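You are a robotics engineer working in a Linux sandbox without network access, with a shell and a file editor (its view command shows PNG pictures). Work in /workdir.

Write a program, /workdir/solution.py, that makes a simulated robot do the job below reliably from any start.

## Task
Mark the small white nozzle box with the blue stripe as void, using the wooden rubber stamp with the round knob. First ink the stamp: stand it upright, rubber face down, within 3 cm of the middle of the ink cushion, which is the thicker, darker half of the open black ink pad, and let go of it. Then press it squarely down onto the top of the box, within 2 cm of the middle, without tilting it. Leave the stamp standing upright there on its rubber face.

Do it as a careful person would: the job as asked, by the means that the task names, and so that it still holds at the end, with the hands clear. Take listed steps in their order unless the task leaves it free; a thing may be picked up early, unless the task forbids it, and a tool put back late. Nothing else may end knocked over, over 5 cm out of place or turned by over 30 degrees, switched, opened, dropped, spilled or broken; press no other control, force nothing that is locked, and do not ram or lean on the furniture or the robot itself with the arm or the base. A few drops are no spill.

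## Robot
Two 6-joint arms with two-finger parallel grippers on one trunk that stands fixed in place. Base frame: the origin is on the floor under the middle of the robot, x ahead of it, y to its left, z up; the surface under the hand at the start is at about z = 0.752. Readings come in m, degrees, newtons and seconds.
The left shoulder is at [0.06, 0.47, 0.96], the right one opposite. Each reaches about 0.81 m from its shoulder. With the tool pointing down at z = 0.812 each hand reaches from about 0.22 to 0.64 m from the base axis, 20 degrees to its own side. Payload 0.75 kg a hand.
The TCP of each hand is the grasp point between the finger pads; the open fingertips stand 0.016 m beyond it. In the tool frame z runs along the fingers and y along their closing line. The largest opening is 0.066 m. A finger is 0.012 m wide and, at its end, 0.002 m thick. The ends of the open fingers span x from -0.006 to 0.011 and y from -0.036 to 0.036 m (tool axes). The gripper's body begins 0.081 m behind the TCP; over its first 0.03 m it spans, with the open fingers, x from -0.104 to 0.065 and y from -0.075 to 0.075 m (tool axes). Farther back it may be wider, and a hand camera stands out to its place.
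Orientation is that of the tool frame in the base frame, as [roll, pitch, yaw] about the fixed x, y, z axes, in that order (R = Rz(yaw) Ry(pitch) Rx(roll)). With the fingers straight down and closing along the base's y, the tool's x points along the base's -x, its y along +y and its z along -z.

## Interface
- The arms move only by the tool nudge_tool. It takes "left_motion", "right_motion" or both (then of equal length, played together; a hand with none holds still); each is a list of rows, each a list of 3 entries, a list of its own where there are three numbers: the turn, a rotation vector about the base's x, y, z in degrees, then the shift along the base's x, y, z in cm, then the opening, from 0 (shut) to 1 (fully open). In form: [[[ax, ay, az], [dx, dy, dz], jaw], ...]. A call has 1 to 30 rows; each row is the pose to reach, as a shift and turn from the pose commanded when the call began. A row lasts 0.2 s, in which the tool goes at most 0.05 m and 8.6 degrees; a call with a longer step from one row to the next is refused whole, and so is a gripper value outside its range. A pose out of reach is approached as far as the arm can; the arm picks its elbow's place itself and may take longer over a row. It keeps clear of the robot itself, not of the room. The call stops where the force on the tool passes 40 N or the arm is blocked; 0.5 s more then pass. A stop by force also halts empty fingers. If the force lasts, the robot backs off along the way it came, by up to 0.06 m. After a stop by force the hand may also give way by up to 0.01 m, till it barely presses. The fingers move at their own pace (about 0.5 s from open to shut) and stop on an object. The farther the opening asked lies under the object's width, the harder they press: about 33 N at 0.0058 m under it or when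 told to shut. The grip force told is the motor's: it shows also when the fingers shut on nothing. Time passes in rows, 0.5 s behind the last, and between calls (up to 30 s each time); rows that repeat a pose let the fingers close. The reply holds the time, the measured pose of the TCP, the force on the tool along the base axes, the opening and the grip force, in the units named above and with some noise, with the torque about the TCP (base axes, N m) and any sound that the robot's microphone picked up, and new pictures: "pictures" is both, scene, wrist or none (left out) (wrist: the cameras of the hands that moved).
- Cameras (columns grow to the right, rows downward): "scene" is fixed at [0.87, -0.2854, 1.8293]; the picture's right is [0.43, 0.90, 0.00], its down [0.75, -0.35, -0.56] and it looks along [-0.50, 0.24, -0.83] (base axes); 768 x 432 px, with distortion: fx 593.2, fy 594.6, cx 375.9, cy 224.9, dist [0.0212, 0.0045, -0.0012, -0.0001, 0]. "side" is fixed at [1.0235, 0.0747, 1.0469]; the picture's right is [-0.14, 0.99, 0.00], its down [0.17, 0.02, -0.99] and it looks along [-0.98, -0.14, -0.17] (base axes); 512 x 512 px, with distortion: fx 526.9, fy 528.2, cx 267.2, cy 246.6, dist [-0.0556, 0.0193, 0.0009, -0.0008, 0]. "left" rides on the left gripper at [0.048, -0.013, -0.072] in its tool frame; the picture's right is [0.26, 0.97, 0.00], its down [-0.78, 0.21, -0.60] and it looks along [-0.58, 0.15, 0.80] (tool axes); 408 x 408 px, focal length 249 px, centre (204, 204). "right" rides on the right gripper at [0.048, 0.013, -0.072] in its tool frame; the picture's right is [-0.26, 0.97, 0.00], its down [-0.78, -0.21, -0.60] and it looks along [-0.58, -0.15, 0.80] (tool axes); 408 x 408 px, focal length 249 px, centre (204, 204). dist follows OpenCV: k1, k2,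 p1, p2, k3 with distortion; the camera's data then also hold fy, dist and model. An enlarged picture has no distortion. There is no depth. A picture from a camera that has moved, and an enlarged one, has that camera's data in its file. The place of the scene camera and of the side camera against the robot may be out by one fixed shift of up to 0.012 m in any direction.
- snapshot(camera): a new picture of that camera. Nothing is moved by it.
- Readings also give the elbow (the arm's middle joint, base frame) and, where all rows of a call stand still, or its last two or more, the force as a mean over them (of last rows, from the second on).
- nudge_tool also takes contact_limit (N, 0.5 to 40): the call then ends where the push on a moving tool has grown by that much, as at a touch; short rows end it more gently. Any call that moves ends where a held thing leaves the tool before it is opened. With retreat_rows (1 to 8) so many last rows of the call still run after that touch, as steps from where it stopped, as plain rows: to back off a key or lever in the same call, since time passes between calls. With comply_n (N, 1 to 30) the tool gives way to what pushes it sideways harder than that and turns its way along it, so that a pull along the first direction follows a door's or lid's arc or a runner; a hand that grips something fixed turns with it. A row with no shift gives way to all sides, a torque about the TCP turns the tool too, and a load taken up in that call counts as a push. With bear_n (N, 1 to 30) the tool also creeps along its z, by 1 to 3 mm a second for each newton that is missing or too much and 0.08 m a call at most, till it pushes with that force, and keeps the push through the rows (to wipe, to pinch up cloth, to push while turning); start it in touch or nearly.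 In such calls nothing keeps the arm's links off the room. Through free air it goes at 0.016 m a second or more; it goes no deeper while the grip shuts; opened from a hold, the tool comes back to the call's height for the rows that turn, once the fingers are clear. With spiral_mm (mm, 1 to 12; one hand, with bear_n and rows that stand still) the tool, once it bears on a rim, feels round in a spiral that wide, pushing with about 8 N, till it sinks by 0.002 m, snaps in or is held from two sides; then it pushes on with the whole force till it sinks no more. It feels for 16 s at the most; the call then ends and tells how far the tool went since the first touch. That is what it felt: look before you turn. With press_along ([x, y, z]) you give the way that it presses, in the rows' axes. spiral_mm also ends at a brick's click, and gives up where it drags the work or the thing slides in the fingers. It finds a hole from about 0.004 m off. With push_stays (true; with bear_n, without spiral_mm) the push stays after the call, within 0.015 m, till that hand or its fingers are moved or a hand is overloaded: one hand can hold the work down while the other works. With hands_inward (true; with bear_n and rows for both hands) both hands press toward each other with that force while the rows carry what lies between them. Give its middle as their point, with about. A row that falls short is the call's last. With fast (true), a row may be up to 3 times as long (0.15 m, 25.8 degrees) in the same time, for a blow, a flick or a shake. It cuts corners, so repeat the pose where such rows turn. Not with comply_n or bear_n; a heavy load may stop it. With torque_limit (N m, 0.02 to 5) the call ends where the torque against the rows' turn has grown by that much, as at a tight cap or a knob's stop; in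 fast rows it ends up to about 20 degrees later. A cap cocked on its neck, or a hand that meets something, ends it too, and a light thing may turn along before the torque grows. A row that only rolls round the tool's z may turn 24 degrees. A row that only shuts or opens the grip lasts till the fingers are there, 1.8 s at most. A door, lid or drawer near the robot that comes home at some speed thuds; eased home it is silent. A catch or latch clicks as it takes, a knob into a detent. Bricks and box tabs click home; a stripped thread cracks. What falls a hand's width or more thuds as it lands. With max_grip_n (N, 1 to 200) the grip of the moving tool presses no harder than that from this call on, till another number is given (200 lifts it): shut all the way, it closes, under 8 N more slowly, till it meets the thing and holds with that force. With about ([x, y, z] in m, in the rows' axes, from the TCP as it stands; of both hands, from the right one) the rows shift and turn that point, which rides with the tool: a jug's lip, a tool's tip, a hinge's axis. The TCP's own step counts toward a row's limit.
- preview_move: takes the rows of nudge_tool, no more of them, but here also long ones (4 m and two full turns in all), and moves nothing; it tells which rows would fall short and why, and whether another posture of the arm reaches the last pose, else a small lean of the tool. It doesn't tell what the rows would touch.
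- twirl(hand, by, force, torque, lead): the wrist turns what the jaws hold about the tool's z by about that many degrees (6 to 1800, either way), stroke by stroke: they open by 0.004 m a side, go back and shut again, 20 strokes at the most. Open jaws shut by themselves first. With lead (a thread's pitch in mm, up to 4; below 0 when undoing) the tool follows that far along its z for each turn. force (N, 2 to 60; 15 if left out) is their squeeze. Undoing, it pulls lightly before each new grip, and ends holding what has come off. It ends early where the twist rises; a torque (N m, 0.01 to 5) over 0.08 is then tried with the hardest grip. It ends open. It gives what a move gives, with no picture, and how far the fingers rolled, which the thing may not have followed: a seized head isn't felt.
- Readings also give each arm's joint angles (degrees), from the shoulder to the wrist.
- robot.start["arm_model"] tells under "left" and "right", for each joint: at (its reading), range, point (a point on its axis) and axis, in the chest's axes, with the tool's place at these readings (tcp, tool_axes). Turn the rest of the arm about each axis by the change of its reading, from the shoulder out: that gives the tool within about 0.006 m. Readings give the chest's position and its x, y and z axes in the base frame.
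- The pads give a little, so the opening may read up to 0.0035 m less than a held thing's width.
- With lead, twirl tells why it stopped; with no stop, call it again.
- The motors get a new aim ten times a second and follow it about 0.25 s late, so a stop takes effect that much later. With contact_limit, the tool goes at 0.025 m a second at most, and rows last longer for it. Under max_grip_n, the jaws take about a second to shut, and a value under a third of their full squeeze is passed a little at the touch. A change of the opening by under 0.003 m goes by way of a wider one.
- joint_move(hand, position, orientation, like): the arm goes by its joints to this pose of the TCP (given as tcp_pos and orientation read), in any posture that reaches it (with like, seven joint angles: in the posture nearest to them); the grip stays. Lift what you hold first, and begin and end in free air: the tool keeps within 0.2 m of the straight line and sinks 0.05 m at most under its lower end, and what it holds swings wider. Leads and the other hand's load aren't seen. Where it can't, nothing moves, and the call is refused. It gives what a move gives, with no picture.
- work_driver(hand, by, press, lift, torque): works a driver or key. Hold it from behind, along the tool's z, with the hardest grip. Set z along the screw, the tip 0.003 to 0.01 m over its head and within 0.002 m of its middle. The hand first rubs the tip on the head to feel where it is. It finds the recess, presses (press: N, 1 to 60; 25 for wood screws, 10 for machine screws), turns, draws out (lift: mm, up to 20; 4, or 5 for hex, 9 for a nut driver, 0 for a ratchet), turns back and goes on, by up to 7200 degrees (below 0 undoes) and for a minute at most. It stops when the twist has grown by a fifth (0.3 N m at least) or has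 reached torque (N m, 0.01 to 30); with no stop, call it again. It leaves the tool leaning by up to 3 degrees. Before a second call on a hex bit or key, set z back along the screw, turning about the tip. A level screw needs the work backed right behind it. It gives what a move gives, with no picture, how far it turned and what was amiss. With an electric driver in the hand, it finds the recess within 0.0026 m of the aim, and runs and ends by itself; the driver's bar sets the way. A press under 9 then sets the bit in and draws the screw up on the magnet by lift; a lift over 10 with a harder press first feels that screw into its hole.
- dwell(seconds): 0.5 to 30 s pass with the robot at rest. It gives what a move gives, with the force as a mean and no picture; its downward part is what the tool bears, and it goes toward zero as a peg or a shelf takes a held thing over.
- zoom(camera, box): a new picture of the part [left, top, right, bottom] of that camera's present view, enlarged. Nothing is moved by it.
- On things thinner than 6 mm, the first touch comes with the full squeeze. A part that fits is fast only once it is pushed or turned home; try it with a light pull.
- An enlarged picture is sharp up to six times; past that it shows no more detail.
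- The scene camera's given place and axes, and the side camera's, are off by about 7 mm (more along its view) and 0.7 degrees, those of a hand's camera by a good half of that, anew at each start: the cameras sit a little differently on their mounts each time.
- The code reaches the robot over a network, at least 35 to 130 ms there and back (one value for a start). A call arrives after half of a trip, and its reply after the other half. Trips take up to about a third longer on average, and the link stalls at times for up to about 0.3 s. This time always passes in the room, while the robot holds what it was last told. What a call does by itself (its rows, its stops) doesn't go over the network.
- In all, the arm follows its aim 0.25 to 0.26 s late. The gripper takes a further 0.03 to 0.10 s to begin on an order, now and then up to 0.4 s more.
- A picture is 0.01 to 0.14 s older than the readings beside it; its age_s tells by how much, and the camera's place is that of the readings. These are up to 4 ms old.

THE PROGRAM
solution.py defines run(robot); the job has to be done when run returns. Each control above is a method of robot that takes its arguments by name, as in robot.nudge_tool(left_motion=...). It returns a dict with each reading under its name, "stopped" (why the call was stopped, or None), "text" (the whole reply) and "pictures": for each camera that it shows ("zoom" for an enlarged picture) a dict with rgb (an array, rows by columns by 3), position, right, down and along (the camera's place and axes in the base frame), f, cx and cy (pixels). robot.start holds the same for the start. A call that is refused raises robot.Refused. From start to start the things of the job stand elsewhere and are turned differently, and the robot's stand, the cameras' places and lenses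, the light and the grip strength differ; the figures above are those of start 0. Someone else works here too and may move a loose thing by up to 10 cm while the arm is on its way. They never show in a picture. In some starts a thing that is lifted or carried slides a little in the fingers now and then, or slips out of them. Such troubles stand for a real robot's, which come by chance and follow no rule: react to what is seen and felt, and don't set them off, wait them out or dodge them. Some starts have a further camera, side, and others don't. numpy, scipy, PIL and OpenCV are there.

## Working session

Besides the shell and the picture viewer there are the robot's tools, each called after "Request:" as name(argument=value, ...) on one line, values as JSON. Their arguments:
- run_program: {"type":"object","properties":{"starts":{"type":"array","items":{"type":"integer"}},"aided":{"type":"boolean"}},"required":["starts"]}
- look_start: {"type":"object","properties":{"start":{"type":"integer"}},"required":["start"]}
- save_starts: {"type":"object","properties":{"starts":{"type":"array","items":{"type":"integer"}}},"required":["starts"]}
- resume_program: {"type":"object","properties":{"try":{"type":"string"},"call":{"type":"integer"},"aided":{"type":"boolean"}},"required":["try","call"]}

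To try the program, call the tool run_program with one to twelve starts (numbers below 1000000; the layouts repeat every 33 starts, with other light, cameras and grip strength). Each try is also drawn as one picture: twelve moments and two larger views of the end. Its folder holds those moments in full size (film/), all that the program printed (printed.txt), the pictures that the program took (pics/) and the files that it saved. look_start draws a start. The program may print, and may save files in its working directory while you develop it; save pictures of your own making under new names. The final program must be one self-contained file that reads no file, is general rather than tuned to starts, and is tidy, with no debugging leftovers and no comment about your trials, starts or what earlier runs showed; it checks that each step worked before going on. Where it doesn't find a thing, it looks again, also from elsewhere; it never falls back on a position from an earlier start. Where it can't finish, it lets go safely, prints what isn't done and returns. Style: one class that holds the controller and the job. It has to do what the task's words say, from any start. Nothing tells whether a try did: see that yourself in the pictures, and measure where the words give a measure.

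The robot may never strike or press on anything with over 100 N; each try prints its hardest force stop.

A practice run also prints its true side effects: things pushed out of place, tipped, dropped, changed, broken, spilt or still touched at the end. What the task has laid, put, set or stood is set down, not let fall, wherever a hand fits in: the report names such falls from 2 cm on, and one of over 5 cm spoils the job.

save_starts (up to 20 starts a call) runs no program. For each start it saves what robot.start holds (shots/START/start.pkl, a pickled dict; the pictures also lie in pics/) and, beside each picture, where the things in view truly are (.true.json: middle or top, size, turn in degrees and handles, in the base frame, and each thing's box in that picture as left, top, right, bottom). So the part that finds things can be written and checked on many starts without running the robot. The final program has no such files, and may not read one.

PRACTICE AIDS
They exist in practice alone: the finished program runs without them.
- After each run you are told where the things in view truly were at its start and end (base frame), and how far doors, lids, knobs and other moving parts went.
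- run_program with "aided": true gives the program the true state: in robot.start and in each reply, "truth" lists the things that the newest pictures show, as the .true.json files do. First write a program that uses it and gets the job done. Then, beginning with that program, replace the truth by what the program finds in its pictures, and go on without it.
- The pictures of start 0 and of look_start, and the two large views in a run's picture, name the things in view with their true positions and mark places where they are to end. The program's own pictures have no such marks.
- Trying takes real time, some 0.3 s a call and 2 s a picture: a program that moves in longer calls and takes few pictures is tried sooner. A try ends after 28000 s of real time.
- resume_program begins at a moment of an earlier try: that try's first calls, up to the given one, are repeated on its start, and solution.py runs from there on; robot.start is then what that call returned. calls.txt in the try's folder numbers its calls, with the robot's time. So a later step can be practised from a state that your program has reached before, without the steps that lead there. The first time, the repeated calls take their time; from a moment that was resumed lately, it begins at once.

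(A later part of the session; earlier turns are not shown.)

View /workdir/dev/s1.png

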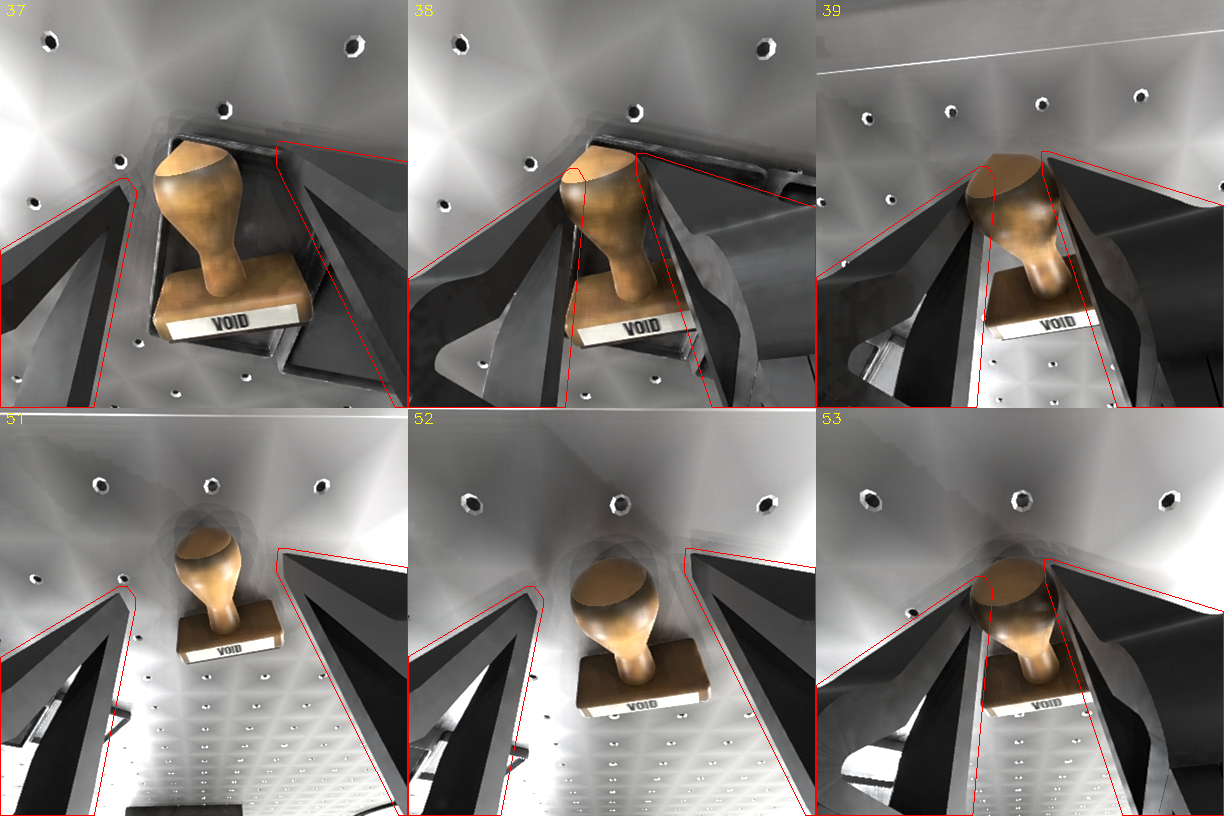

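```bash
cd /workdir && wc dev/p*.py && cat dev/build.sh
```

```text
  275  1402 11255 dev/p1_geom.py
  240  1741 12774 dev/p2_vision.py
  108   862  5794 dev/p2a.py
   95   638  4658 dev/p2b.py
  575  3066 26717 dev/p3_job.py
  453  2323 20749 dev/p3_old.py
   60   302  3632 dev/p4_dev.py
   34   127  2142 dev/p5_fault.py
 1840 10461 87721 total
#!/bin/bash
# build.sh [dev [fault,fault]]
cd /workdir/dev
{ cat p1_geom.py p2_vision.py p3_job.py; [ "$1" = dev ] && cat p4_dev.py; [ -n "$2" ] && sed "s/FAULTLIST/'$2'.split(',')/" p5_fault.py; } | grep -v '# DEV$' > ../solution.py
python3 -m py_compile ../solution.py; rm -rf ../__pycache__; wc -l ../solution.py
```

```bash
cd /workdir && cat dev/p1_geom.py
```

```text
"""Ink a rubber stamp on its pad and leave it pressed onto the nozzle box.

The table's hole grid tells how each camera truly lies, so that all pictures,
and the hands that carry two of the cameras, share one frame. Things are found
by matching models of their shape and colours. Poses are 4x4 matrices in that
frame; lengths are in metres and angles in radians.
"""
from itertools import product
from types import SimpleNamespace

import cv2
import numpy as np
from numpy.linalg import inv, norm
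from scipy.optimize import least_squares
from scipy.spatial.transform import Rotation

TABLE_Z = 0.752
HOLE_PITCH = 0.05
WORK_AREA = np.array([[0.17, -0.55], [0.73, 0.45]])
UP = np.array([0.0, 0.0, 1.0])

SIDE = {"left": 1, "right": -1}
SHOULDER = {hand: np.array([0.06, 0.47 * side, 0.96]) for hand, side in SIDE.items()}
UPPER_ARM, FOREARM, HAND_LENGTH = 0.306, 0.300, 0.200
FULL_OPENING = 0.066
BASE_PLATE = ((-0.20, 0.18), (-0.62, 0.62), (0.775, 0.835))
GRIPPER_BODY = ((-0.104, 0.065), (-0.075, 0.075), (-0.14, -0.081))
# The two long outline edges of a finger in tool axes, y counted from its pad.
FINGER_EDGES = np.array([[[0.0090, -0.0010, 0.016], [0.0182, 0.0203, -0.03]],
                         [[0.0027, -0.0020, 0.016], [-0.0132, 0.0023, -0.03]]])


# ---------------------------------------------------------------- geometry

def wrap(value, period=2 * np.pi):
    return (value + period / 2) % period - period / 2


def turn(vector):
    return Rotation.from_rotvec(vector).as_matrix()


def turn_vector(matrix):
    return Rotation.from_matrix(matrix).as_rotvec()


def pose(position, axes):
    result = np.eye(4)
    result[:3, :3], result[:3, 3] = axes, position
    return result


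def level_pose(x, y, z, yaw):
    return pose([x, y, z], turn(yaw * UP))


def tool_pose(position, heading, lean):
    """A hand whose camera faces `heading`, its fingers leaning that way from straight down."""
    return pose(position, turn(heading * UP) @ turn([0, np.pi - lean, 0]))


def shifted(frame, shift):
    return pose(frame[:3, 3] + shift, frame[:3, :3])


def turned(frame, vector, pivot):
    rotation = turn(vector)
    return pose(pivot + rotation @ (frame[:3, 3] - pivot), rotation @ frame[:3, :3])


def place(frame, points):
    return np.asarray(points) @ frame[:3, :3].T + frame[:3, 3]


def angle_between(a, b):
    return norm(turn_vector(a[:3, :3] @ b[:3, :3].T))


def yaw_of(frame):
    return np.arctan2(-frame[0, 1], frame[1, 1])


def tilt_of(frame):
    return np.arccos(np.clip(frame[2, 2], -1, 1))


def apart(a, b):
    """Level distance between two poses."""
    return norm(a[:2, 3] - b[:2, 3])


def in_work_area(points, margin=0.0):
    return np.all((points[..., :2] > WORK_AREA[0] + margin) & (points[..., :2] < WORK_AREA[1] - margin), axis=-1)


def corners(ranges):
    return np.array(list(product(*ranges)), float)


def lattice(*axes):
    return np.stack(np.meshgrid(*axes, indexing="ij"), -1).astype(float)


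# ---------------------------------------------------------------- pictures

def make_view(picture):
    """A picture with its camera model; `clear` marks the pixels that the robot does not hide."""
    rgb = np.ascontiguousarray(picture["rgb"])
    axes = np.array([picture["right"], picture["down"], picture["along"]], float).T
    return SimpleNamespace(
        rgb=rgb, clear=np.ones(rgb.shape[:2], np.uint8),
        frame=pose(picture["position"], Rotation.from_matrix(axes).as_matrix()),
        focal=picture["f"], centre=np.array([picture["cx"], picture["cy"]]) - 0.5)


def depth_of(view, points):
    return (points - view.frame[:3, 3]) @ view.frame[:3, 2]


def project(view, points):
    local = (points - view.frame[:3, 3]) @ view.frame[:3, :3]
    flat = local[..., :2] / np.maximum(local[..., 2:], 1e-3)
    return np.clip(flat * view.focal + view.centre, -2e4, 2e4)


def point_at(view, pixel, z):
    """Where the ray of a pixel meets the level z; None if it never does."""
    ray = view.frame[:3, :3] @ np.append((pixel - view.centre) / view.focal, 1)
    reach = (z - view.frame[2, 3]) / ray[2]
    return view.frame[:3, 3] + reach * ray if reach > 0 else None


def sample(image, pixels):
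    """The image at a table of pixel positions; zero outside it."""
    return cv2.remap(image, pixels.astype(np.float32), None, cv2.INTER_LINEAR)


def fill_hull(mask, pixels, value):
    hull = cv2.convexHull(np.round(pixels * 16).astype(np.int32))
    cv2.fillConvexPoly(mask, hull, value, shift=4)


def hide(view, solids):
    """Mark the pixels behind convex solids, each given by its corners, as unusable."""
    for solid in solids:
        depth = depth_of(view, solid)
        front, back = depth > 0.02, depth <= 0.02
        if front.any():
            share = (depth[front, None] - 0.02) / (depth[front, None] - depth[back])
            cut = solid[front, None] + share[..., None] * (solid[back] - solid[front, None])
            fill_hull(view.clear, project(view, np.vstack([solid[front], cut.reshape(-1, 3)])), 0)


def finger_edges(opening):
    """Outline edges of both fingers in tool axes: [finger, edge, end, xyz]."""
    return np.array([(FINGER_EDGES + [0, opening / 2, 0]) * [1, side, 1] for side in (1, -1)])


def hide_own_fingers(view, tool, opening):
    covered = np.zeros_like(view.clear)
    for ends in project(view, place(tool, finger_edges(opening))):
        fill_hull(covered, np.vstack([ends[:, 0], ends[:, 0] + 12 * (ends[:, 1] - ends[:, 0])]), 1)
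    view.clear[cv2.dilate(covered, np.ones((9, 9), np.uint8)) > 0] = 0


def arm_solids(hand, elbow, tool, opening):
    """Rough convex shapes of an arm, for telling what it hides."""
    shoulder, wrist = SHOULDER[hand], place(tool, [0, 0, -HAND_LENGTH])
    ball = np.vstack([np.eye(3), -np.eye(3), 0.58 * corners([(-1, 1)] * 3)])
    links = ((shoulder - 0.13 * UP, 0.11, shoulder, 0.06), (shoulder, 0.05, elbow, 0.06),
             (elbow, 0.05, wrist, 0.04), (wrist, 0.045, place(tool, [0, 0, -0.12]), 0.05))
    solids = [np.vstack([a + ball * ra, b + ball * rb]) for a, ra, b, rb in links]
    solids.append(place(tool, corners(GRIPPER_BODY)))
    for side in (1, -1):
        tip = corners(((-0.008, 0.013), (-0.003, 0.005), (0.018,)))
        root = corners(((-0.033, 0.033), (-0.003, 0.035), (-0.081,)))
        solids.append(place(tool, (np.vstack([tip, root]) + [0, opening / 2, 0]) * [1, side, 1]))
    return solids


MOUNT_SHIFTS = lattice(np.arange(-10, 10.1, 0.5), np.arange(-10, 10.1, 0.5),
                       np.arange(-11, 11.1, 1.0)).reshape(-1, 3) / 1000


def mount_evidence(view, tool):
    """How well the open fingers' outline fits for each of MOUNT_SHIFTS (camera axes)."""
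    edges = place(tool, finger_edges(FULL_OPENING))
    grey = cv2.GaussianBlur(np.log(view.rgb.mean(2, dtype=np.float32) + 10), (0, 0), 1.3)
    shifts = MOUNT_SHIFTS @ view.frame[:3, :3].T
    evidence = np.zeros(len(shifts))
    for finger in edges:
        middle = project(view, finger).mean((0, 1))
        for tip, root in finger:
            start, end = project(view, np.array([tip, root]))
            normal = np.array([end[1] - start[1], start[0] - end[0]]) / norm(end - start)
            normal *= 2 * np.sign(normal @ ((start + end) / 2 - middle))
            points = tip + np.linspace(0.2, 0.9, 10)[:, None] * (root - tip)
            pixels = project(view, points - shifts[:, None]).reshape(41, -1, 2)
            step = np.tanh(8 * (sample(grey, pixels + normal) - sample(grey, pixels - normal)))
            evidence += np.maximum(step, -0.5 * step).reshape(-1, 10).mean(1)
    return evidence


# ---------------------------------------------------------------- hole grid

def table_holes(view):
    """Small, lone spots on grey ground, placed on the table's level, the clearest first."""
    eye = view.frame[:3, 3]
    height = eye[2] - TABLE_Z
    middle, half = eye[:2] + 1.2 * height * view.frame[:2, 2], min(0.1 + 2 * height, 0.5)
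    span = np.arange(-half, half, 0.001)
    points = lattice(middle[0] + span, middle[1] + span, [TABLE_Z])[:, :, 0]
    pixels = project(view, points)
    colour = sample(view.rgb, pixels)
    grey = cv2.cvtColor(colour, cv2.COLOR_RGB2GRAY)
    ground = cv2.medianBlur(grey, 21).astype(np.float32)
    contrast = np.abs(grey - ground) / (ground + 30)
    inner = cv2.GaussianBlur(contrast, (0, 0), 2.5)
    radius = norm(lattice(np.arange(-13, 14), np.arange(-13, 14)), axis=-1)
    ring = ((radius > 8.5) & (radius < 13)).astype(np.float32)
    quality = inner / (cv2.filter2D(contrast, -1, ring / ring.sum()) + 0.01)
    usable = cv2.erode(sample(view.clear, pixels), np.ones((15, 15), np.uint8), borderValue=0)
    peaks = (inner == cv2.dilate(inner, np.ones((21, 21), np.uint8))) & (quality > 2.2) & (usable > 0)
    holes = []
    for i, j in sorted(zip(*np.nonzero(peaks)), key=lambda at: -quality[at]):
        window = np.s_[i - 6:i + 7, j - 6:j + 7]
        tint = colour[window].mean((0, 1)) + 10
        if norm(points[i, j] - eye) < 4 * height and tint.max() < 1.3 * tint.min():
            weight = np.minimum(contrast[window] / inner[i, j], 1) ** 2
            holes.append(np.tensordot(weight, points[window], 2) / weight.sum())
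    return np.array(holes[:150]).reshape(-1, 3)


def fit_grid(view, doubt, least):
    """The camera's turn (up to `doubt`) and rise that put the holes on a square grid.

    Returns them with the place of one hole, or None if fewer than `least` holes fit.
    """
    eye = view.frame[:3, 3]
    rays = table_holes(view) - eye
    if len(rays) < least:
        return None
    height = eye[2] - TABLE_Z
    rays /= norm(rays, axis=1, keepdims=True)
    weight = rays[:, 2] ** 2 * np.exp(-np.arange(len(rays)) / 60)
    steps = np.linspace(-doubt, doubt, 13)
    turns = lattice(steps, steps, steps).reshape(-1, 3)
    bent = np.einsum("kij,nj->kni", turn(turns), rays)
    slopes = (bent[..., :2] / -bent[..., 2:]).astype(np.float32)

    def misses(x):
        bent = rays @ turn(x[:3]).T
        spots = bent[:, :2] / -bent[:, 2:] * (height + x[3])
        return wrap(spots - x[4:], HOLE_PITCH) * -rays[:, 2:] / (0.0005 + 0.002 * height)

    def residuals(x):
        return np.concatenate([misses(x).ravel(), 2 * x[:3] / doubt, [x[3] / 0.008]])

    guesses = []
    for rise in np.arange(-0.02, 0.021, 0.005):
        phase = np.float32(2 * np.pi * (height + rise) / HOLE_PITCH) * slopes
        order = (weight @ np.cos(phase) + 1j * (weight @ np.sin(phase))) / weight.sum()
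        merit = np.abs(order).sum(1) - 0.02 * norm(turns, axis=1) / doubt - 2 * abs(rise)
        k = merit.argmax()
        guesses.append((merit[k], np.r_[turns[k], rise, np.angle(order[k]) * HOLE_PITCH / (2 * np.pi)]))
    best, best_count = None, max(least - 1, 0.35 * len(rays))
    for _, x in sorted(guesses, key=lambda guess: -guess[0])[:3]:
        for scale in (3, 1):
            x = least_squares(residuals, x, loss="cauchy", f_scale=scale, x_scale=0.01, max_nfev=30).x
        count = np.sum(norm(misses(x), axis=1) < 1.5)
        if count > best_count and np.abs(x[:3]).max() < 1.3 * doubt and abs(x[3]) < 0.035:
            best, best_count = x, count
    if best is None:
        return None
    return SimpleNamespace(turn=best[:3], rise=best[3], hole=eye[:2] + best[4:], count=best_count)
```

```bash
cd /workdir && cat dev/p2_vision.py
```

```text
from p1_geom import *  # DEV


# ---------------------------------------------------------------- pad and box

def outline(x0, x1, y0, y1, width, signs=(1, 1)):
    """The four strips along a rectangle's sides."""
    w = width / 2
    return ([(x0, x1, y - w, y + w, signs[0]) for y in (y0, y1)]
            + [(x - w, x + w, y0, y1, signs[1]) for x in (x0, x1)])


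# A flat thing's look is a list of terms: (level, cue, weight, rectangles). A rectangle is
# (x from, x to, y from, y to, sign), in mm from the middle of the face that takes the stamp.
PAD = SimpleNamespace(
    name="ink cushion", top=0.766, face=(0.048, 0.029), tolerance=0.02, push=6, terms=[
        (0.766, "light", -16, [(-46, 46, -27, 27, 1)]),
        (0.766, "rough", -50, [(-43, 43, -24, 24, 1)]),
        (0.766, "line", 29, outline(-51.5, 51.5, -32.5, 32.5, 3, (-1, -1))
         + outline(-55, 55, -36, 36, 3) + outline(-47, 47, -28, 28, 3)),
        (0.766, "edge", 28, outline(-52, 52, -33, 33, 6, (-1, 1))),
        (0.766, "known", -14, [(-55, 55, -36, 112, 1)]),
        (0.758, "light", 2, [(-46, 46, 48, 98, 1)]),
        (0.758, "edge", 13, outline(-53, 53, 39, 107, 7, (-1, 1))[1:])])
BOX = SimpleNamespace(
    name="nozzle box", top=0.802, face=(0.045, 0.030), tolerance=0.015, push=12, terms=[
        (0.802, "blue", 9, [(-45, 45, 16, 30, 1)]),
        (0.802, "blue", -20, [(-45, 45, -30, 14, 1)]),
        (0.802, "colour", -28, [(-60, 60, 33, 90, 1), (-60, -47, 10, 33, 1), (47, 60, 10, 33, 1)]),
        (0.802, "red", 14, [(-26, 26, -23, -11, 1)]),
        (0.802, "light", 9, [(-45, 45, -30, -24, 1), (-45, 45, -10, -5, 1), (-45, 45, 12, 15, 1)]),
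        (0.802, "rough", 6, [(-39, 39, -4, 11, 1)]),
        (0.802, "edge", 40, outline(-45, 45, -30, 30, 4, (-1, 1)) + [(-45, 45, 14, 18, -1)]),
        (0.802, "known", -30, [(-45, 45, -30, 30, 1)])])


def blur(image, sigma):
    return cv2.GaussianBlur(image, (0, 0), sigma)


def tones_of(view):
    """Each pixel's brightness, red and blue as logs, free of the camera's colour cast."""
    logs = np.log(blur(view.rgb.astype(np.float32), 0.6) + 4)
    tint = logs[..., [0, 2]] - logs[..., [1]]
    grey = (np.abs(tint).max(2) < 0.25) & (view.clear > 0) & (np.abs(logs[..., 1] - 4.5) < 1)
    return np.dstack([logs.mean(2), tint - (np.median(tint[grey], axis=0) if grey.any() else 0)])


def level_cues(view, xs, ys, z):
    """What a picture shows on a level, in 1 mm cells; each cue is zero where nothing is seen."""
    points = lattice(xs, ys, [z])[:, :, 0]
    pixels = project(view, points)
    distance = np.linalg.norm(points - view.frame[:3, 3], axis=-1)
    grain = distance ** 1.5 / np.sqrt(view.frame[2, 3] - z) / view.focal
    clear = ((sample(view.clear, pixels) > 0) & (grain < 0.004)).astype(np.float32)
    tones = blur(tones_of(view), max(0.0004 / grain.min(), 0.3))
    light, red, blue = np.moveaxis(sample(tones, pixels), -1, 0)

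    def mean_light(size):
        return cv2.blur(light * clear, (size, size)) / (cv2.blur(clear, (size, size)) + 1e-4)

    along_x, along_y = np.gradient(blur(light, 0.9))
    power = along_x ** 2 + along_y ** 2 + 0.0004
    blueness, redness = np.clip((blue - red - 0.2) / 0.3, 0, 1), np.clip((red - 0.1) / 0.15, 0, 1)
    cues = {"known": 1, "light": np.tanh((light - mean_light(101)) / 0.3),
            "line": np.tanh((blur(light, 0.7) - mean_light(9)) / 0.1),
            "rough": 1 - 0.0004 / power, "edge": (along_x ** 2 - along_y ** 2) / power,
            "slanted edge": 2 * along_x * along_y / power,
            "blue": blueness, "red": redness, "colour": np.maximum(blueness, redness)}
    known = cv2.erode(clear, np.ones((5, 5), np.uint8))
    return {name: cue * known for name, cue in cues.items()}


def stencil(rectangles, reach):
    """A term's rectangles as a picture of 1 mm cells around the thing's origin, of unit weight."""
    span = np.arange(-reach, reach + 1)

    def cover(low, high):
        return np.clip(np.minimum(span - low, high - span) + 0.5, 0, 1)

    total = sum(sign * np.outer(cover(x0, x1), cover(y0, y1)) for x0, x1, y0, y1, sign in rectangles)
    return (total / np.abs(total).sum()).astype(np.float32)


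def find_flat(thing, view, middle, half, yaws=np.radians(np.arange(0, 360, 5))):
    """The pose that fits the pad or box best within `half` of `middle`.

    Its merit is about 15 for a clear and whole view; `shown` is the share of its face in view.
    """
    step, reach = 3, 126
    counts = np.ceil(np.broadcast_to(half, 2) * 1000 / step).astype(int)
    xs, ys = (m + np.arange(-n * step - reach, n * step + reach + 1) / 1000 for m, n in zip(middle, counts))

    def coarse(image):
        return cv2.blur(image, (step, step))[::step, ::step].astype(np.float32)

    levels = {z: level_cues(view, xs, ys, z) for z in {term[0] for term in thing.terms}}
    merit = np.zeros((len(yaws), *(2 * counts + 1)), np.float32)
    for z, name, weight, rectangles in thing.terms:
        cue, slanted = coarse(levels[z][name]), coarse(levels[z]["slanted edge"])
        mask = weight * step ** 2 * coarse(stencil(rectangles, reach))
        for k, yaw in enumerate(yaws):
            spin = cv2.getRotationMatrix2D((reach // step,) * 2, np.degrees(yaw), 1)
            seen = np.float32(cue * np.cos(2 * yaw) + slanted * np.sin(2 * yaw)) if name == "edge" else cue
            merit[k] += cv2.matchTemplate(seen, cv2.warpAffine(mask, spin, mask.shape), cv2.TM_CCORR)
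    k, *cell = np.unravel_index(merit.argmax(), merit.shape)
    found = level_pose(*(middle + (cell - counts) * step / 1000), thing.top, yaws[k])
    face = lattice(*(np.linspace(-size, size, 9) for size in thing.face), [0])[:, :, 0]
    return SimpleNamespace(pose=found, merit=merit.max(), shown=sample(view.clear, project(view, place(found, face))).mean())


# ---------------------------------------------------------------- stamp

# The stamp's axes start in the middle of its rubber face; z runs up the handle.
KNOB = np.array([0.0, 0.0, 0.061])
HANDLE = ((17, 8.1), (34, 7.0), (44, 9.7), (55, 14.8), (62, 15.5), (69, 13.2), (74, 8.2), (78, 1.0))
CIRCLE = np.array([[np.cos(a), np.sin(a), 0] for a in np.radians(np.arange(0, 360, 15))])
RINGS = np.array([radius * CIRCLE + z * UP for z, radius in HANDLE]) / 1000
BLOCK = corners(((-0.0281, 0.0281), (-0.0128, 0.0128), (0.0037, 0.0153)))[:, None] + 0.002 * np.vstack([CIRCLE[::3], UP])
STAMP_WOOD = [part.reshape(-1, 3) for part in (BLOCK, RINGS[:2], RINGS[1:3], RINGS[2:])]
STAMP_LABEL = corners(((-0.0254, 0.0254), (0.0148,), (0.0, 0.0134)))
STAMP_BOUNDS = [corners(((-0.033, 0.033), (-0.018, 0.018), (-0.002, 0.020))),
                corners(((-0.012, 0.012), (-0.012, 0.012), (0.020, 0.045))),
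                corners(((-0.017, 0.017), (-0.017, 0.017), (0.045, 0.080)))]
# How it can rest (standing, on a long side, on an end), at any yaw, with its origin over the floor.
RESTS = [pose(height * UP, turn(yaw * UP) @ turn(tip))
         for tip, height, sweep in (([0, 0, 0], 0.0, 180), ([np.pi / 2, 0, 0], 0.015, 360), ([0, 1.87, 0], 0.034, 360))
         for yaw in np.radians(np.arange(0, sweep, 20))]


def lies(stamp):
    return tilt_of(stamp) > 0.8


def wood_in(view):
    """How much each pixel looks like the stamp's wood, from 0 to 1."""
    light, red, blue = np.moveaxis(tones_of(view), -1, 0)
    warmth = red - blue
    hue = red / np.maximum(warmth, 0.1)
    small = np.ones((3, 3), np.uint8)
    woody = (warmth > 0.32) & (hue < 0.58) & ((hue > 0.24) | (view.rgb[..., 0] > 240))
    woody = cv2.morphologyEx(woody.astype(np.float32), cv2.MORPH_OPEN, small)
    # Unlike their ratio, the difference of red and blue falls to a half just at a blurred edge.
    excess = np.exp(light - (red + blue) / 3) * (np.exp(red) - np.exp(blue))
    nearby = cv2.dilate(excess * woody, small, iterations=2)
    edges = np.clip(2 * excess / (nearby + 1e-3) - 0.5, 0, 1) * (nearby > 0)
    return np.maximum(edges, cv2.erode(woody * np.clip(4 * warmth - 1.2, 0, 1), small)).astype(np.float32)


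def stamp_window(view, wood, middle):
    """The wood and the clear pixels around a point in cells of about 1 mm, and a painter of stamps."""
    zoom = max(depth_of(view, middle), 0.03) / view.focal / 0.001
    offset = 70 - zoom * project(view, middle)
    pixels = (lattice(np.arange(140), np.arange(140))[..., ::-1] - offset) / zoom

    def paint(stamp, labelled):
        canvas = np.zeros((420, 420), np.uint8)
        shapes = [(solid, 255) for solid in STAMP_WOOD]
        across = (view.frame[:3, 3] - stamp[:3, 3]) @ stamp[:3, 1]
        if labelled and abs(across) > STAMP_LABEL[0, 1]:
            shapes.insert(1, (STAMP_LABEL * [1, np.sign(across), 1], 0))
        for solid, value in shapes:
            fill_hull(canvas, 3 * (zoom * project(view, place(stamp, solid)) + offset) + 1, value)
        return cv2.resize(canvas, (140, 140), interpolation=cv2.INTER_AREA) / np.float32(255)

    return sample(blur(wood, max(0.4 / zoom, 0.3)), pixels), sample(view.clear.astype(np.float32), pixels), paint


def overlap_of(shape, wood, known):
    near = known * (blur(shape, 5) > 0.02)
    return np.sum(np.minimum(shape, wood) * near) / (np.sum(np.maximum(shape, wood) * near) + 100)


def fit_stamp(view, guess, doubt, axes=np.eye(3)):
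    """Fit the stamp's outline; `doubt` tells how far the knob may shift and turn along `axes`.

    The white label is on one long side only, so the side in view is tried with and without it.
    """
    wood, known, paint = stamp_window(view, wood_in(view), place(guess, 0.04 * UP))

    def moved(x):
        return shifted(turned(guess, axes @ x[3:], place(guess, KNOB)), axes @ x[:3])

    def residuals(x, softness, labelled):
        misses = blur((paint(moved(x), labelled) - wood) * known, softness)[::2, ::2].ravel()
        return np.concatenate([0.7 * np.sqrt(softness) * misses / (1 + 10 * misses ** 2) ** 0.25, x / doubt])

    def slopes(x, softness, labelled):
        steps = np.diag([0.0003] * 3 + [0.006] * 3) * softness
        return np.array([(residuals(x + step, softness, labelled) - residuals(x - step, softness, labelled))
                         / (2 * step.sum()) for step in steps]).T

    fits = []
    for labelled in (True, False):
        x = np.zeros(6)
        for softness in (4.0, 1.0):
            result = least_squares(residuals, x, slopes, args=(softness, labelled),
                                   x_scale=[0.003] * 3 + [0.06] * 3, max_nfev=12, ftol=2e-3)
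            x = result.x
        fits.append((result.cost, moved(x), labelled))
    _, stamp, labelled = min(fits, key=lambda fit: fit[0])
    shape = paint(stamp, labelled)
    return SimpleNamespace(pose=stamp, overlap=overlap_of(shape, wood, known),
                           shown=np.sum(shape * known) / (np.sum(shape) + 1))


def find_stamp(view):
    """The stamp at rest on the table, the pad or the box, or propped on a rim; None if it does not show."""
    wood = wood_in(view)
    _, labels, stats, middles = cv2.connectedComponentsWithStats(
        cv2.morphologyEx(np.uint8(wood > 0.5) * view.clear, cv2.MORPH_CLOSE, np.ones((5, 5), np.uint8)))
    blobs = np.argsort(-stats[1:, cv2.CC_STAT_AREA])[:12] + 1
    guesses = []
    for blob, floor in product(blobs, (TABLE_Z, PAD.top, BOX.top)):
        middle = point_at(view, middles[blob], floor + 0.035)
        if middle is None or not in_work_area(middle):
            continue
        size = stats[blob, cv2.CC_STAT_AREA] * (1000 * depth_of(view, middle) / view.focal) ** 2
        if not 300 < size < 5000:
            continue
        seen, known, paint = stamp_window(view, wood * (labels == blob), middle)
        for rest in RESTS:
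            bulk = place(rest, 0.035 * UP)
            guess = shifted(rest, point_at(view, middles[blob], floor + bulk[2]) - bulk)
            guesses.append((overlap_of(paint(guess, True), seen, known), rest[2, 3] > 0, guess))
    guesses.sort(key=lambda guess: -guess[0])
    standing, lying = ([guess for _, lies, guess in guesses if lies == kind][:2] for kind in (False, True))
    fits = [fit_stamp(view, guess, [0.03, 0.03, 0.003, 0.02, 0.02, 0.5]) for guess in standing]
    if not any(fit.overlap > 0.85 for fit in fits):
        fits += [fit_stamp(view, guess, [0.03, 0.03, 0.003, 0.05, 0.05, 0.5]) for guess in lying]
    best = max((fit for fit in fits if fit.overlap > 0.5 and fit.shown > 0.5),
               key=lambda fit: fit.overlap - 0.03 * tilt_of(fit.pose), default=None)
    if best and best.overlap < 0.83:
        propped = fit_stamp(view, best.pose, [0.03, 0.03, 0.008, 0.3, 0.3, 0.5])
        best = propped if propped.overlap > best.overlap + 0.04 else best
    return best if best and best.overlap > 0.6 else None


def hide_stamp(view, stamp):
    hide(view, [place(stamp, solid) for solid in STAMP_BOUNDS])
```

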